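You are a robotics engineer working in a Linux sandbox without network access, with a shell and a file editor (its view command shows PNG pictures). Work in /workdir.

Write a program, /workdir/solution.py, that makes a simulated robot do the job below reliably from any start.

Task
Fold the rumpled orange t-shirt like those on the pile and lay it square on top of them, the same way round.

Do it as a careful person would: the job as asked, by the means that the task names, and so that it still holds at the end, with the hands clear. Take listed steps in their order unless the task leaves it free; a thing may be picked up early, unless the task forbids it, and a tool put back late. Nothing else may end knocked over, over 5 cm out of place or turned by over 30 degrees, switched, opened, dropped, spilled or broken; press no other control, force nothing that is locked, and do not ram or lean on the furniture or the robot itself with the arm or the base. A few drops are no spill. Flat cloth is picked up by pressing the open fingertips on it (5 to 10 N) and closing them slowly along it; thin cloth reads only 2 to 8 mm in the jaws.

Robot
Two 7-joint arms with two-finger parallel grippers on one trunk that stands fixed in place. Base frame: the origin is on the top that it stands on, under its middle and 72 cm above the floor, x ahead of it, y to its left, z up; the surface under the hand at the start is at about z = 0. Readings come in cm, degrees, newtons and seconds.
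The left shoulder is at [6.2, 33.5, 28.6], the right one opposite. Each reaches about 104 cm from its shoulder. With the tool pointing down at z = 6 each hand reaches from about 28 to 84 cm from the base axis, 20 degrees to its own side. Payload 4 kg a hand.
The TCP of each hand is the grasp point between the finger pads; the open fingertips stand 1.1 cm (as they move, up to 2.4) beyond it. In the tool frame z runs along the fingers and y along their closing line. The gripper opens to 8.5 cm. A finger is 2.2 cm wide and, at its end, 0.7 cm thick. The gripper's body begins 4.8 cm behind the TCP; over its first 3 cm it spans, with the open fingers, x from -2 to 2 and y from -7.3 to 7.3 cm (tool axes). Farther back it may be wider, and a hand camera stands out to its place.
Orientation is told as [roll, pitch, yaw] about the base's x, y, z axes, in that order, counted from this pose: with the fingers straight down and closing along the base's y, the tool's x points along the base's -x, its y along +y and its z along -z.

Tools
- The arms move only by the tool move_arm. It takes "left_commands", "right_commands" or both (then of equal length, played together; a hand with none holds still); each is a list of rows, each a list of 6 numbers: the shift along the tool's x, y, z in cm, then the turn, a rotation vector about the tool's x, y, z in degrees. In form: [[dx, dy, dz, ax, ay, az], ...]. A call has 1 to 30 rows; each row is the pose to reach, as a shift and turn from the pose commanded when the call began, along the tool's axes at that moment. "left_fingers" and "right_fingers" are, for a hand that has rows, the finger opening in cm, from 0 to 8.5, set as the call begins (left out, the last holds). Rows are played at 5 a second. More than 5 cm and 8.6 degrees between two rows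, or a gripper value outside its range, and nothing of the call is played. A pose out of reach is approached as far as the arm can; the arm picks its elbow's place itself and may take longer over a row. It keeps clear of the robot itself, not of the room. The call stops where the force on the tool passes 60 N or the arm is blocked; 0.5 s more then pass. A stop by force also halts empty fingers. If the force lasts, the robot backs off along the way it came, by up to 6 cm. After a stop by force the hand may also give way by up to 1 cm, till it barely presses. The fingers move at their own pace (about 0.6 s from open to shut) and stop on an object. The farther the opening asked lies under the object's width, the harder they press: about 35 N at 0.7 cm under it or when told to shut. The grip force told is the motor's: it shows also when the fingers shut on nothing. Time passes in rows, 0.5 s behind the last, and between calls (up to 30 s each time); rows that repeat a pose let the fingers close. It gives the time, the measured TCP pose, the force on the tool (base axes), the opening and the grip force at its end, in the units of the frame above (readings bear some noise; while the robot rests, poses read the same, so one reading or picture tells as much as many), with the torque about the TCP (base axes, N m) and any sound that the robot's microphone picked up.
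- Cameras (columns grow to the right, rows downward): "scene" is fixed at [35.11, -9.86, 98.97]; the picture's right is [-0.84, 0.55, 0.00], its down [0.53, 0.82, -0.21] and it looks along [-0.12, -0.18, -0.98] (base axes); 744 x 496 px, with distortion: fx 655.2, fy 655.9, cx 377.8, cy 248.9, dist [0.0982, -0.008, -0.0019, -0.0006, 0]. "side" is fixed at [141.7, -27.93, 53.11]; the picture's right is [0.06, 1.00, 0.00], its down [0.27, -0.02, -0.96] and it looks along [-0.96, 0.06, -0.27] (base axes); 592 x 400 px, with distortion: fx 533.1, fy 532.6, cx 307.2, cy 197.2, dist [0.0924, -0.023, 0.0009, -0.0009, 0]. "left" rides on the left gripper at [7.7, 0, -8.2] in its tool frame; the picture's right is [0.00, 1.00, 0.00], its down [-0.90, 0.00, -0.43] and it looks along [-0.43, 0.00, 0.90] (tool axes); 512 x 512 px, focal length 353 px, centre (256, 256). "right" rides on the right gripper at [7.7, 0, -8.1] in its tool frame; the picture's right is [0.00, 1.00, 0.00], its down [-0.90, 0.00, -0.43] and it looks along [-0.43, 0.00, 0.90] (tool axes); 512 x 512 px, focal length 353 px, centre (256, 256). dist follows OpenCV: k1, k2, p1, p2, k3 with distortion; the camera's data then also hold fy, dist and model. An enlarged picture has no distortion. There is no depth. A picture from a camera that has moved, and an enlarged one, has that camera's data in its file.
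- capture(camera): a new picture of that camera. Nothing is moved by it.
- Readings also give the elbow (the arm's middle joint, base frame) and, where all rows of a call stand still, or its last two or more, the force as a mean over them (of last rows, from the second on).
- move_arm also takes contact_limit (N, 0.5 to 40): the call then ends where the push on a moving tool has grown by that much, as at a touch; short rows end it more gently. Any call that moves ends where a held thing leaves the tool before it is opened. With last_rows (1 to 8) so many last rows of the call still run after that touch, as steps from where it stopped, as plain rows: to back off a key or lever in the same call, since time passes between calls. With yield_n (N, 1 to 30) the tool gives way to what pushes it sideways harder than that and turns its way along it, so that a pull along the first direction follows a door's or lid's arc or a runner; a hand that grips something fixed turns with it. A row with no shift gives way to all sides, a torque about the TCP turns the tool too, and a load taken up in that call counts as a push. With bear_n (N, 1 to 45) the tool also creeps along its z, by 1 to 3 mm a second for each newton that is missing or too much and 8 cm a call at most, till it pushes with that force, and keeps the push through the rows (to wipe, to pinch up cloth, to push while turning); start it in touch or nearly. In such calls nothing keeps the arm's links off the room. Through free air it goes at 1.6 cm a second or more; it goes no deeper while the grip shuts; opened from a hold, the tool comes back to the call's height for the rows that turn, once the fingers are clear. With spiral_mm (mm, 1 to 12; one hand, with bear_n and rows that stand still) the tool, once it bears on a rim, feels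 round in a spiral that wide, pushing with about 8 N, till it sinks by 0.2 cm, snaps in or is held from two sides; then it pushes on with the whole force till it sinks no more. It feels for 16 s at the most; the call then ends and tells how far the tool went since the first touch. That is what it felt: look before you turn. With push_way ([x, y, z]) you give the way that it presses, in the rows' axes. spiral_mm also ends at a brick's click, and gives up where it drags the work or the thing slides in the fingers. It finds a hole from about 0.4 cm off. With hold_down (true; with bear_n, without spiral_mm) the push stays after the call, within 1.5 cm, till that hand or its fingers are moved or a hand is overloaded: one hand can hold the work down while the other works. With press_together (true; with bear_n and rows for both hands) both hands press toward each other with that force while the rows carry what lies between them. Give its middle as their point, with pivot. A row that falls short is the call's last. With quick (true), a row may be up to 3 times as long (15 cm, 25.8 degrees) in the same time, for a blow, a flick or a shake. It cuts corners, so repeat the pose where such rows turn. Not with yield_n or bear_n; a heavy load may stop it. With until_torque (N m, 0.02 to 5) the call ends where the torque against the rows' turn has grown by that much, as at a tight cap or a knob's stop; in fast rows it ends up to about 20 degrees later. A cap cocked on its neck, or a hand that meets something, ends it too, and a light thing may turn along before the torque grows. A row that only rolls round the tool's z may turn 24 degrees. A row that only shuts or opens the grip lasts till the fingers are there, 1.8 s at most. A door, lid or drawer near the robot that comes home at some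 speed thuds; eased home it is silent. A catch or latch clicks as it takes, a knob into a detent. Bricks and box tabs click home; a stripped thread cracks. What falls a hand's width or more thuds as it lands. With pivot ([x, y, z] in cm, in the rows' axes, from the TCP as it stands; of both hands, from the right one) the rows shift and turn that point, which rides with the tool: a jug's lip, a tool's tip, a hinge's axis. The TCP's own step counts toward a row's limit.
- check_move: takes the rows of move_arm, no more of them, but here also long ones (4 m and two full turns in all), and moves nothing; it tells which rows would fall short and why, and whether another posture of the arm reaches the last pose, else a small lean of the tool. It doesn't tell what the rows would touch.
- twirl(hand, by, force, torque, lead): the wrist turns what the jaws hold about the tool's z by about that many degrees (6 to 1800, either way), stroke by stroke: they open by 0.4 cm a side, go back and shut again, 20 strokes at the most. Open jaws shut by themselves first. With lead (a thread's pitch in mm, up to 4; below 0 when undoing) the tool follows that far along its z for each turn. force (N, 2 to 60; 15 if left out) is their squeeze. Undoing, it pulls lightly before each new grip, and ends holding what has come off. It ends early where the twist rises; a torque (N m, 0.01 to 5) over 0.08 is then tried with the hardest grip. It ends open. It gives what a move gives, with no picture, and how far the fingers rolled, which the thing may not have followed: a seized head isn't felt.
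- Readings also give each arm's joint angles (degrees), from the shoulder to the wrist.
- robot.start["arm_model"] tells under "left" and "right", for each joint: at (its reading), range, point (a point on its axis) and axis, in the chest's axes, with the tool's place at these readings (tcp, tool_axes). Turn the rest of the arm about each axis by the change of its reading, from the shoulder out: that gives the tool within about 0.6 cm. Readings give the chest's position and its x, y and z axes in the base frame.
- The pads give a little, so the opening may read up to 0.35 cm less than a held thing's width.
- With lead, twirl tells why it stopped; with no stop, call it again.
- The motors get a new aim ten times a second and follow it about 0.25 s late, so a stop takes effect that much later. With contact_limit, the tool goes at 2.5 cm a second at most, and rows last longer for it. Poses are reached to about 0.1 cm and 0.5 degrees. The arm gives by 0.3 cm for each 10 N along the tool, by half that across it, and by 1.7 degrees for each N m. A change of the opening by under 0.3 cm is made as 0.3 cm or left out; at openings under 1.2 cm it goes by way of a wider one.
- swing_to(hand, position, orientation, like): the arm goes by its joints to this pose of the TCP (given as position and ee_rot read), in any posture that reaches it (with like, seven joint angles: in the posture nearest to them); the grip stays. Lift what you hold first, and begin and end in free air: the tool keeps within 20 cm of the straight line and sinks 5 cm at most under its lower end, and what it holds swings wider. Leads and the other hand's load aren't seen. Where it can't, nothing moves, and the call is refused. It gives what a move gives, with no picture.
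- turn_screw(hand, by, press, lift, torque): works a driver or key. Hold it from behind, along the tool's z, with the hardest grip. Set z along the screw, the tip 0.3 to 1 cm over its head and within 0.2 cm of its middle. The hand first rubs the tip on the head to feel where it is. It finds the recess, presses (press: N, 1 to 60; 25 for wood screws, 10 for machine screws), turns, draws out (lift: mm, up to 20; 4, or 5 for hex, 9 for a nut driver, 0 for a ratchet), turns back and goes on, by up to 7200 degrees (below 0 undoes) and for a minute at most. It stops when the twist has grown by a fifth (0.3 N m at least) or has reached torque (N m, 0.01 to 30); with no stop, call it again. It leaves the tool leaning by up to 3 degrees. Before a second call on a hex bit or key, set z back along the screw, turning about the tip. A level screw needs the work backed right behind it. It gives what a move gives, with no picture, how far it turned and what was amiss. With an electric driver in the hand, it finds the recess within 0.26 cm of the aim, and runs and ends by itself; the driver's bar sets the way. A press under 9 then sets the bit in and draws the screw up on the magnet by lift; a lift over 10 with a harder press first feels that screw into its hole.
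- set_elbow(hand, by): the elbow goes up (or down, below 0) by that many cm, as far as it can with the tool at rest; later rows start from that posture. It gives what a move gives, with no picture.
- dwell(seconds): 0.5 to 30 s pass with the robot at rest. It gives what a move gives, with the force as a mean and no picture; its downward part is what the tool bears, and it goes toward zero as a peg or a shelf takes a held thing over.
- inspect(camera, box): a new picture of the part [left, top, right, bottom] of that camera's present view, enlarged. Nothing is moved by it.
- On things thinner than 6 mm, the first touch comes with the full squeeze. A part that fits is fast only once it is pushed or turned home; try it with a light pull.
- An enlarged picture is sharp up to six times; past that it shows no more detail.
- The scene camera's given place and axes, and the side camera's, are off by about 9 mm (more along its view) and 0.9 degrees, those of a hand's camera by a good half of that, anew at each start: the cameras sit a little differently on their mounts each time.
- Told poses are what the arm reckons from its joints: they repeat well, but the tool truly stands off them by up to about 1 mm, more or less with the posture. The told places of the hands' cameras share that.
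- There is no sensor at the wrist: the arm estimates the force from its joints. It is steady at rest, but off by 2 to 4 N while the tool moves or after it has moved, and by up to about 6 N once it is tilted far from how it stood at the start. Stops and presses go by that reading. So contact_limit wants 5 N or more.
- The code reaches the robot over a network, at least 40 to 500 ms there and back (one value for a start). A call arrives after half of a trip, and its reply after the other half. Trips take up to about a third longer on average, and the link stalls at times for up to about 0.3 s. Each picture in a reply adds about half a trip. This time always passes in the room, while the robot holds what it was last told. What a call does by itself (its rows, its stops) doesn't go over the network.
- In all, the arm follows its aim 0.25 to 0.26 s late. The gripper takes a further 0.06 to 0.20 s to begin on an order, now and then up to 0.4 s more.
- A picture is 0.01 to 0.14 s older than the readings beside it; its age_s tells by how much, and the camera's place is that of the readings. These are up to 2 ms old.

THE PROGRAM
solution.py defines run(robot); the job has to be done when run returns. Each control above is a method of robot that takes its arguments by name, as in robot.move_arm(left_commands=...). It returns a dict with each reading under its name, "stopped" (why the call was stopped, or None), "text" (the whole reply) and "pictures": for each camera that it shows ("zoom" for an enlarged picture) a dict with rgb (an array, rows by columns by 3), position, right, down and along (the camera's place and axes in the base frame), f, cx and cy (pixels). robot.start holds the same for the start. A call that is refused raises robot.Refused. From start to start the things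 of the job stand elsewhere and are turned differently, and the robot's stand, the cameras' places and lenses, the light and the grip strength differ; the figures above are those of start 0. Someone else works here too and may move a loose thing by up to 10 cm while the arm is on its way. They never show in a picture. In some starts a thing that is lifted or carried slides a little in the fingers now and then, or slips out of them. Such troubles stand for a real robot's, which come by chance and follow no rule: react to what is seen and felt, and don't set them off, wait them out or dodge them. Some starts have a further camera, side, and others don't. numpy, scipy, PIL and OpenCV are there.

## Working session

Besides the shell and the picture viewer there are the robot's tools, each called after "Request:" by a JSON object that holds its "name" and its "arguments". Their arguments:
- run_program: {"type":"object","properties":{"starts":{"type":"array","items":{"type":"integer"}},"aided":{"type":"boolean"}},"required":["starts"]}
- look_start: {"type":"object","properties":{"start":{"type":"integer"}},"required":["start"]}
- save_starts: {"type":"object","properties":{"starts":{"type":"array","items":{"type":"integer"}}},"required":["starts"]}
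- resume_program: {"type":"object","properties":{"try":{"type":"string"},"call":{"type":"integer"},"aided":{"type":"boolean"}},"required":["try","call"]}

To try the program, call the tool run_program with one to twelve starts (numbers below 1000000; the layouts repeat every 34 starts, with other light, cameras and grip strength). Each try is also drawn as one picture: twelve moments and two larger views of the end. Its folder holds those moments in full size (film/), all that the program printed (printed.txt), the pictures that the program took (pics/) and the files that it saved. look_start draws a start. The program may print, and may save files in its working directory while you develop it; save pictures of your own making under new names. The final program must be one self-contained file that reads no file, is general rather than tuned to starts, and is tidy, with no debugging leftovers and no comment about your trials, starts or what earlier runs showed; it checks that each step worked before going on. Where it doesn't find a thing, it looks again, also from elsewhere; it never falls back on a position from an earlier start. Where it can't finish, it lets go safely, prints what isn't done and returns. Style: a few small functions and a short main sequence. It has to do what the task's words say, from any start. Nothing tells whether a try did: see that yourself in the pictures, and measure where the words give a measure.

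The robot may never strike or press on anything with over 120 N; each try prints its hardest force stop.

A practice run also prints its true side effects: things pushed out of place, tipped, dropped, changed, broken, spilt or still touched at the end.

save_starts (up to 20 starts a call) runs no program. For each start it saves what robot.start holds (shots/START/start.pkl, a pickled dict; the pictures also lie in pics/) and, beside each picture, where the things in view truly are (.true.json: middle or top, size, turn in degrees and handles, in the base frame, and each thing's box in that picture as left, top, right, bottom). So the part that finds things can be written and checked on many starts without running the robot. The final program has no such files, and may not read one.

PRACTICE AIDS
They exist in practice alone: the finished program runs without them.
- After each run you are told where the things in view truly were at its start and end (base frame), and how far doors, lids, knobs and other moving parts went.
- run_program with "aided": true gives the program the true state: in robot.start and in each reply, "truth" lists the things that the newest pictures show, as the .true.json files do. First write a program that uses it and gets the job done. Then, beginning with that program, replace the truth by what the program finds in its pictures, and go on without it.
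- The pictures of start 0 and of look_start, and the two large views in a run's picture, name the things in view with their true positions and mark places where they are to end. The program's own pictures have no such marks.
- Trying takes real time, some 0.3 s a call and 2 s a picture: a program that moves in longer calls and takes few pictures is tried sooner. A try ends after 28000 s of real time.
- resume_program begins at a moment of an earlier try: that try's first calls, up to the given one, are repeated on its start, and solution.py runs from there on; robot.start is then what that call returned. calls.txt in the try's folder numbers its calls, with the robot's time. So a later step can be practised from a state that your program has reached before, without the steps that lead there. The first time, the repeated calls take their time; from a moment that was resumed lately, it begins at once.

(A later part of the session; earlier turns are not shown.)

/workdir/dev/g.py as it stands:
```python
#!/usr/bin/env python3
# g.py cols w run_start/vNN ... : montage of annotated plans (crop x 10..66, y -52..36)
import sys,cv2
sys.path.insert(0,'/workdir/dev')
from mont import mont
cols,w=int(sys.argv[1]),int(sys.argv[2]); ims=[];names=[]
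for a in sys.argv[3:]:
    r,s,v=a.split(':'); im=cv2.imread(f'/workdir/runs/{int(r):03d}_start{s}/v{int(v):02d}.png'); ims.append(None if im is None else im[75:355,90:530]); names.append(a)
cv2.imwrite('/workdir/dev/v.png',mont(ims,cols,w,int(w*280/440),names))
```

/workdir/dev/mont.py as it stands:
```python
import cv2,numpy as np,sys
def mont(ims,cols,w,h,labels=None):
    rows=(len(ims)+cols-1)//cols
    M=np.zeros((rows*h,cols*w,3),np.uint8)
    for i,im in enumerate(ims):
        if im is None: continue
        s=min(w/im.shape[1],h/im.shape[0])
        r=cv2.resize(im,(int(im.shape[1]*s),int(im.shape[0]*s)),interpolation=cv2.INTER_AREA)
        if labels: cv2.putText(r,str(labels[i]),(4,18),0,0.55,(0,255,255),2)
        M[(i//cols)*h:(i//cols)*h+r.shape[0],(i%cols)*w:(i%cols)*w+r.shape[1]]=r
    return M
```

View /workdir/dev/v.png

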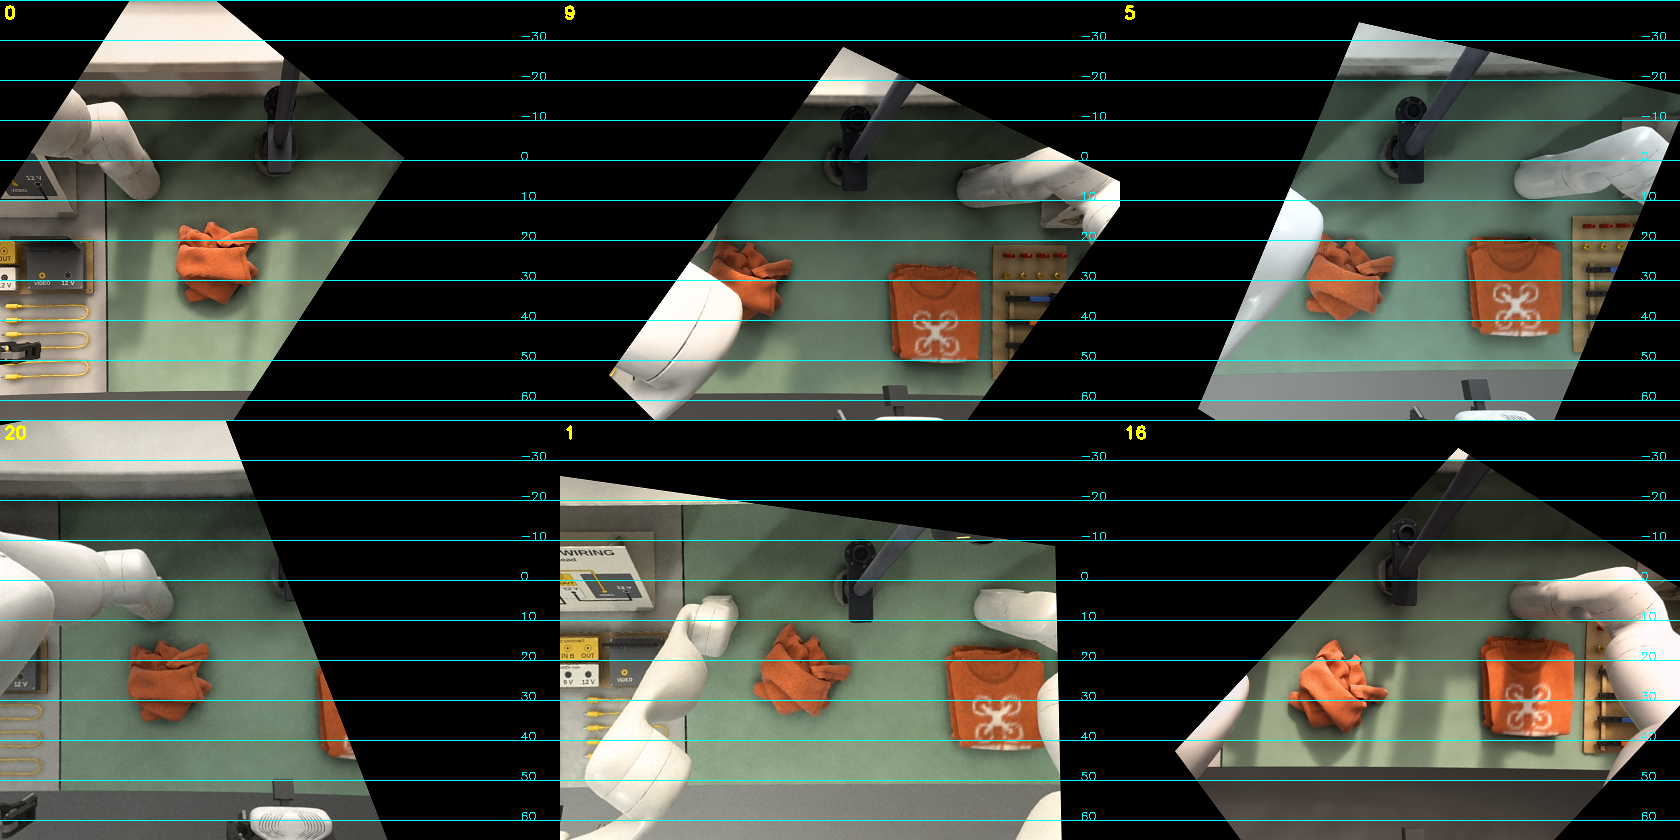

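```bash
cd /workdir
python3 dev/g.py 4 470 22:0:10 22:0:11 22:0:13 22:0:15 22:1:10 22:1:11 22:1:13 22:1:19 22:20:12 22:20:13 22:20:15 22:1:17 22:9:9 22:9:10 22:9:12 22:9:14 22:16:9 22:16:10 22:16:12 22:16:14; grep -a -A12 "STEP lay_flat call 73" runs/022_start0/log.txt | cut -c1-150;  grep -a -A14 "STEP lay_flat call 69" runs/022_start9/log.txt | cut -c1-150
```

```text
STEP lay_flat call 73
    74 l [52.  19.8 24. ] F [-0.6, 0.3, -1.6] w 0.36 n 7 t195 r32 [11 26 -6 85  3 68 73] 
    74 r [ 27.6 -10.4  24. ] F [-0.4, -0.9, -1.1] w 0.32 n 7 t195 r32 [  0  10 -53 113   9  61  -4] 
TENSION -0.4 span 38.9 0.36 0.32
    75 l [52.8 20.8 23.9] F [-0.9, -1.5, -1.3] w 0.36 n 3 t197 r15 [10 27 -6 84  3 68 74] 
    75 r [ 26.9 -11.6  24. ] F [1.0, -0.2, 1.0] w 0.32 n 3 t197 r15 [ -3   7 -53 114   7  60  -2] 
TENSION 1.1 span 41.4 0.36 0.32
    76 l [53.5 21.7 24. ] F [-2.9, -2.6, 0.1] w 0.36 n 3 t198 r18 [ 9 27 -5 82  2 69 76] 
    76 r [ 26.1 -12.5  24. ] F [3.1, 3.6, 0.8] w 0.32 n 3 t198 r18 [ -5   5 -53 116   4  60   1] 
TENSION 4.3 span 43.9 0.36 0.32
    77 l [52.1 15.5  4.1] F [-1.9, -1.3, 0.6] w 0.36 n 25 t204 r76 [16 43 -6 96  7 40 26] 
    77 r [ 51.9 -28.1   4.1] F [-2.3, 2.7, 1.9] w 0.32 n 25 t204 r76 [ -3  42 -13 102  15  37  71] 
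    78 l [52.1 15.8  4. ] F [-1.8, 0.9, -1.4] w 3.56 n 3 t206 r18 [16 43 -6 96  7 39 26] 
STEP lay_flat call 69
    70 l [52.   9.9 24.1] F [0.5, -0.4, 0.4] w 0.42 n 7 t200 r32 [ 11  33 -25  76  14  73  53] 
    70 r [ 25.  -18.5  24.1] F [0.5, 1.5, 0.9] w 0.34 n 7 t200 r32 [ -5   0 -41 120   0  64  10] 
TENSION 0.7 span 39.2 0.42 0.34
    71 l [52.9 10.8 23.9] F [-3.8, -4.0, -1.2] w 0.34 n 3 t202 r20 [ 10  33 -25  75  14  73  55] 
    71 r [ 24.1 -19.4  24. ] F [2.8, 4.0, -0.2] w 0.34 n 3 t202 r20 [ -6  -3 -40 122  -1  64  13] 
TENSION 5.2 span 41.7 0.34 0.34
    72 l [52.1  4.3  4. ] F [-0.3, -3.0, 1.2] w 0.34 n 25 t208 r72 [ 22  49 -16  84  17  47   2] 
    72 r [ 51.9 -36.9   4. ] F [-1.1, 3.5, 2.7] w 0.34 n 25 t208 r72 [ -1  40   2 103   4  36  89] 
    73 l [52.1  4.4  4. ] F [0.0, -1.9, 1.6] w 3.5 n 3 t210 r19 [ 22  49 -16  84  17  47   2] 
    73 r [ 51.9 -36.9   4. ] F [-1.7, 1.7, 2.0] w 3.57 n 3 t210 r19 [ -1  40   2 103   4  36  89] 
    74 l [52.1  4.3 16.1] F [-0.2, -1.0, -0.5] w 3.5 n 3 t212 r13 [ 21  40 -19  78  13  63   5] 
    74 r [ 51.8 -36.8  16. ] F [1.4, 0.4, 1.7] w 3.57 n 3 t212 r13 [-1 29  0 96  4 54 89] 
    75 l [33.5 23.5 47.3] F [-1.1, -0.6, -0.7] w 8.51 n 19 t216 r5 [  4 -20  -7  96  -5  78   7] 
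    75 r [ 30.1 -64.2  41.9] F [-1.7, 1.2, 1.8] w 8.47 n 19 t216 r5 [-24  12  36  74  -7  96   8] 
```

View /workdir/dev/v.png

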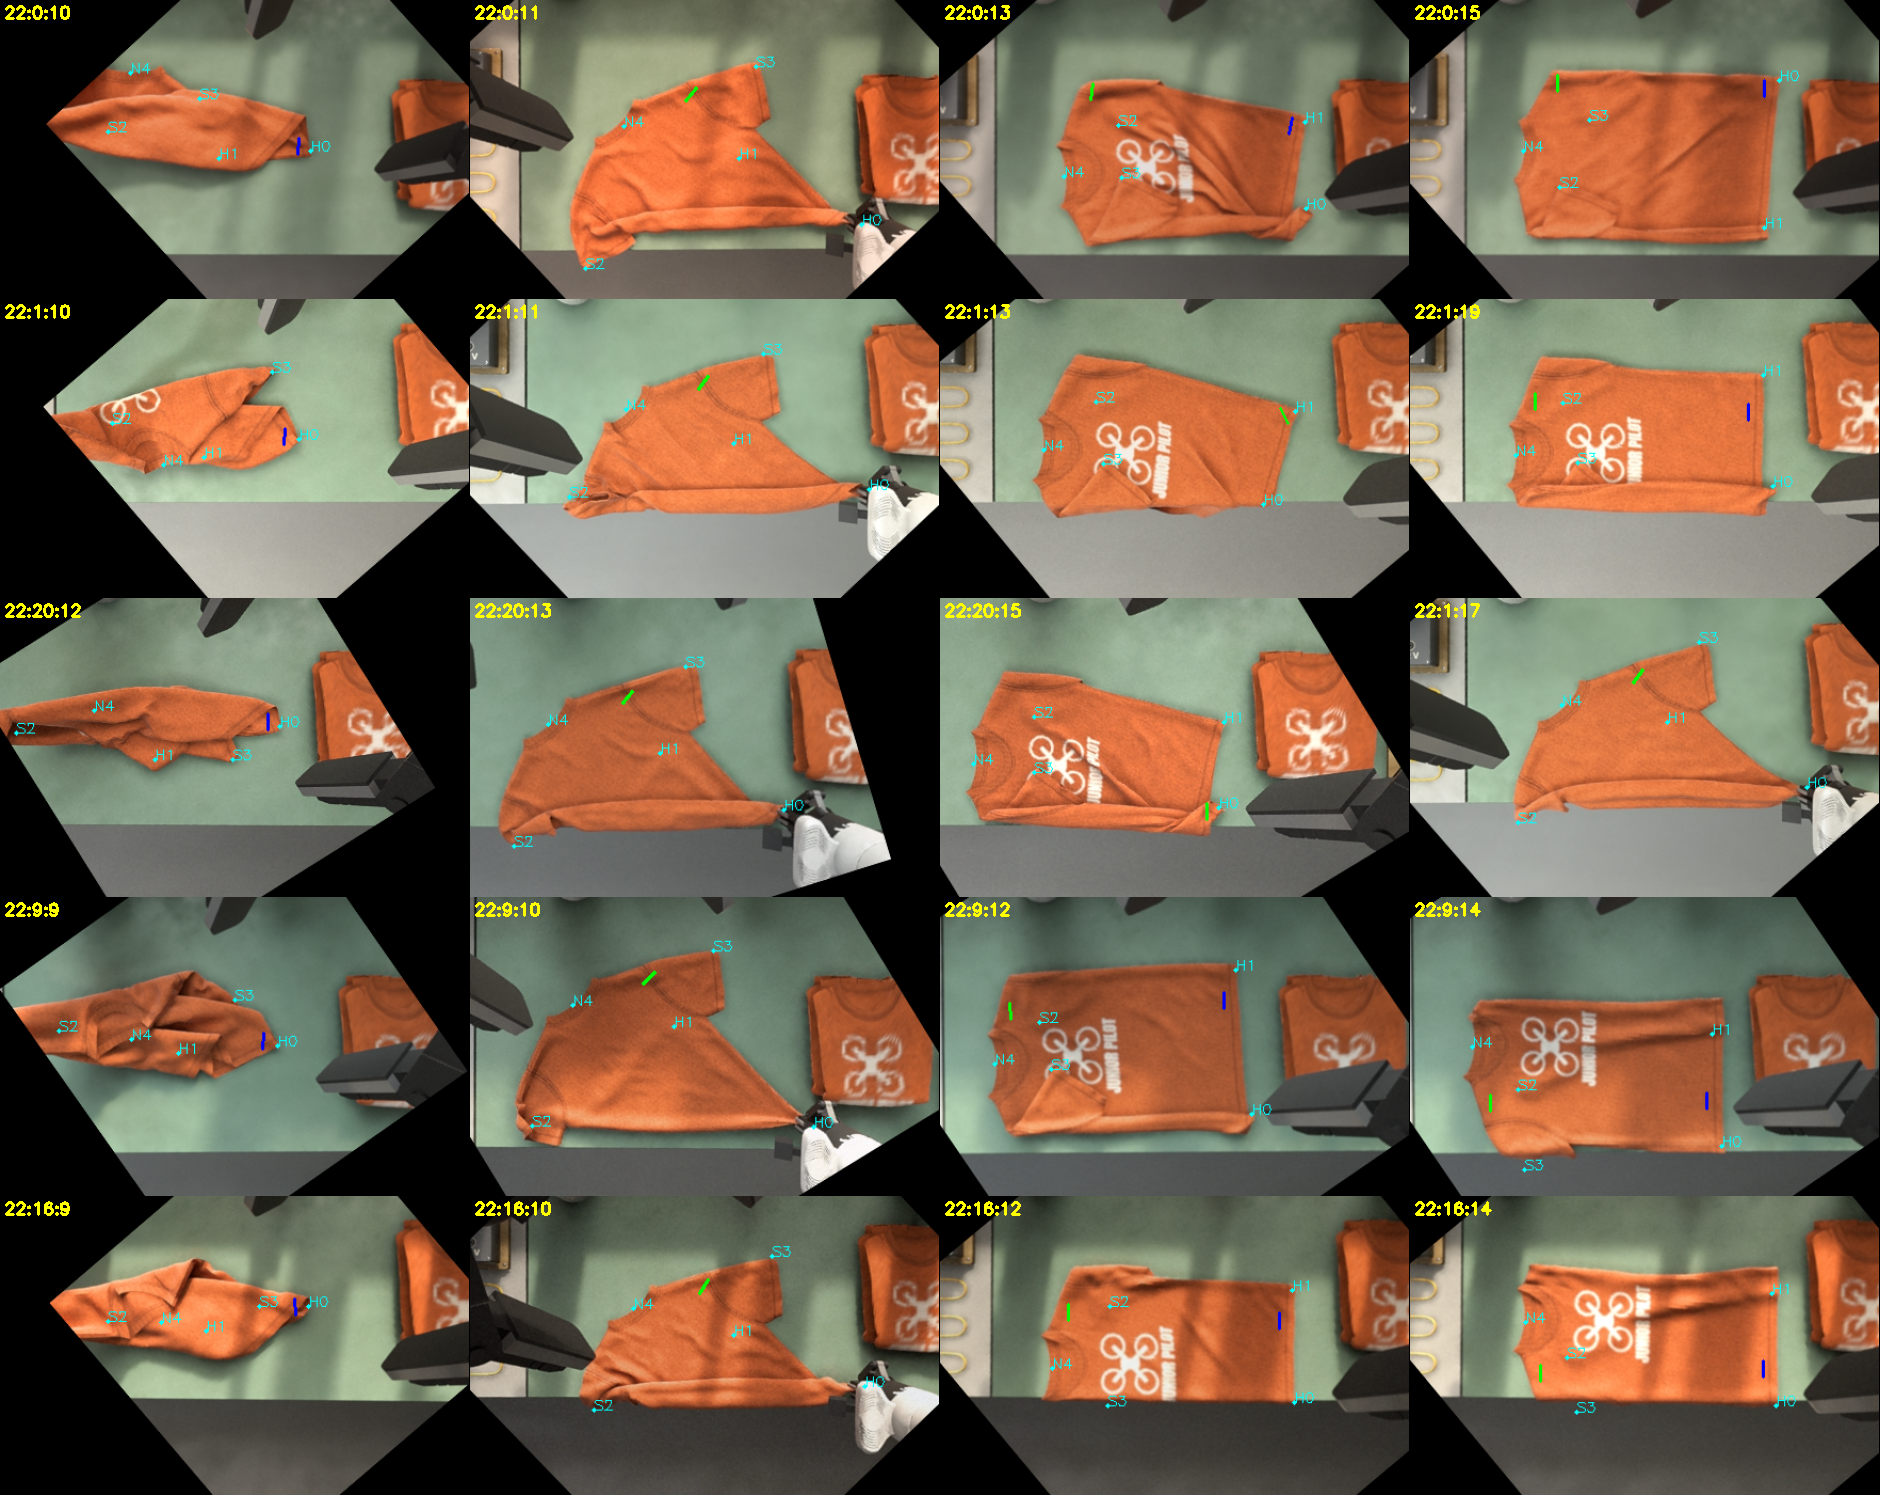

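```bash
cd /workdir && wc -l final.py && ls dev runs | head -100
```

```text
710 final.py
dev:
__pycache__
build.sh
e.py
final_019.py
final_left.py
foot.py
full_010.py
g.py
hm.py
kin.py
lay.py
lib0.py
lib1.py
lib2.py
log.txt
m.py
mock.py
mock2.py
mont.py
r.py
s.sh
sc0.png
sc1.png
sc2.png
side.png
t1.py
t2.py
t3.py
v.png
v1.png
v2.png
v3.png
vs.py
x1.py
x2.py
x3.py
z.py
zoom.py

runs:
003_start0
004_start0
004_start102
004_start34
004_start68
005_start0
005_start1
005_start13
005_start20
005_start27
005_start3
005_start6
005_start9
006_start0
006_start1
006_start16
006_start20
006_start5
006_start9
007_start0
007_start1
007_start16
007_start20
007_start5
007_start9
008_start5
009_start5
010_start0
010_start1
010_start16
010_start20
010_start5
010_start9
011_start1
012_start1
013_start1
014_start0
014_start1
014_start16
014_start20
014_start5
014_start9
015_start1
016_start0
016_start1
016_start20
017_start0
017_start1
017_start16
017_start20
017_start5
017_start9
018_start1
019_start0
019_start1
019_start16
019_start20
019_start5
019_start9
```

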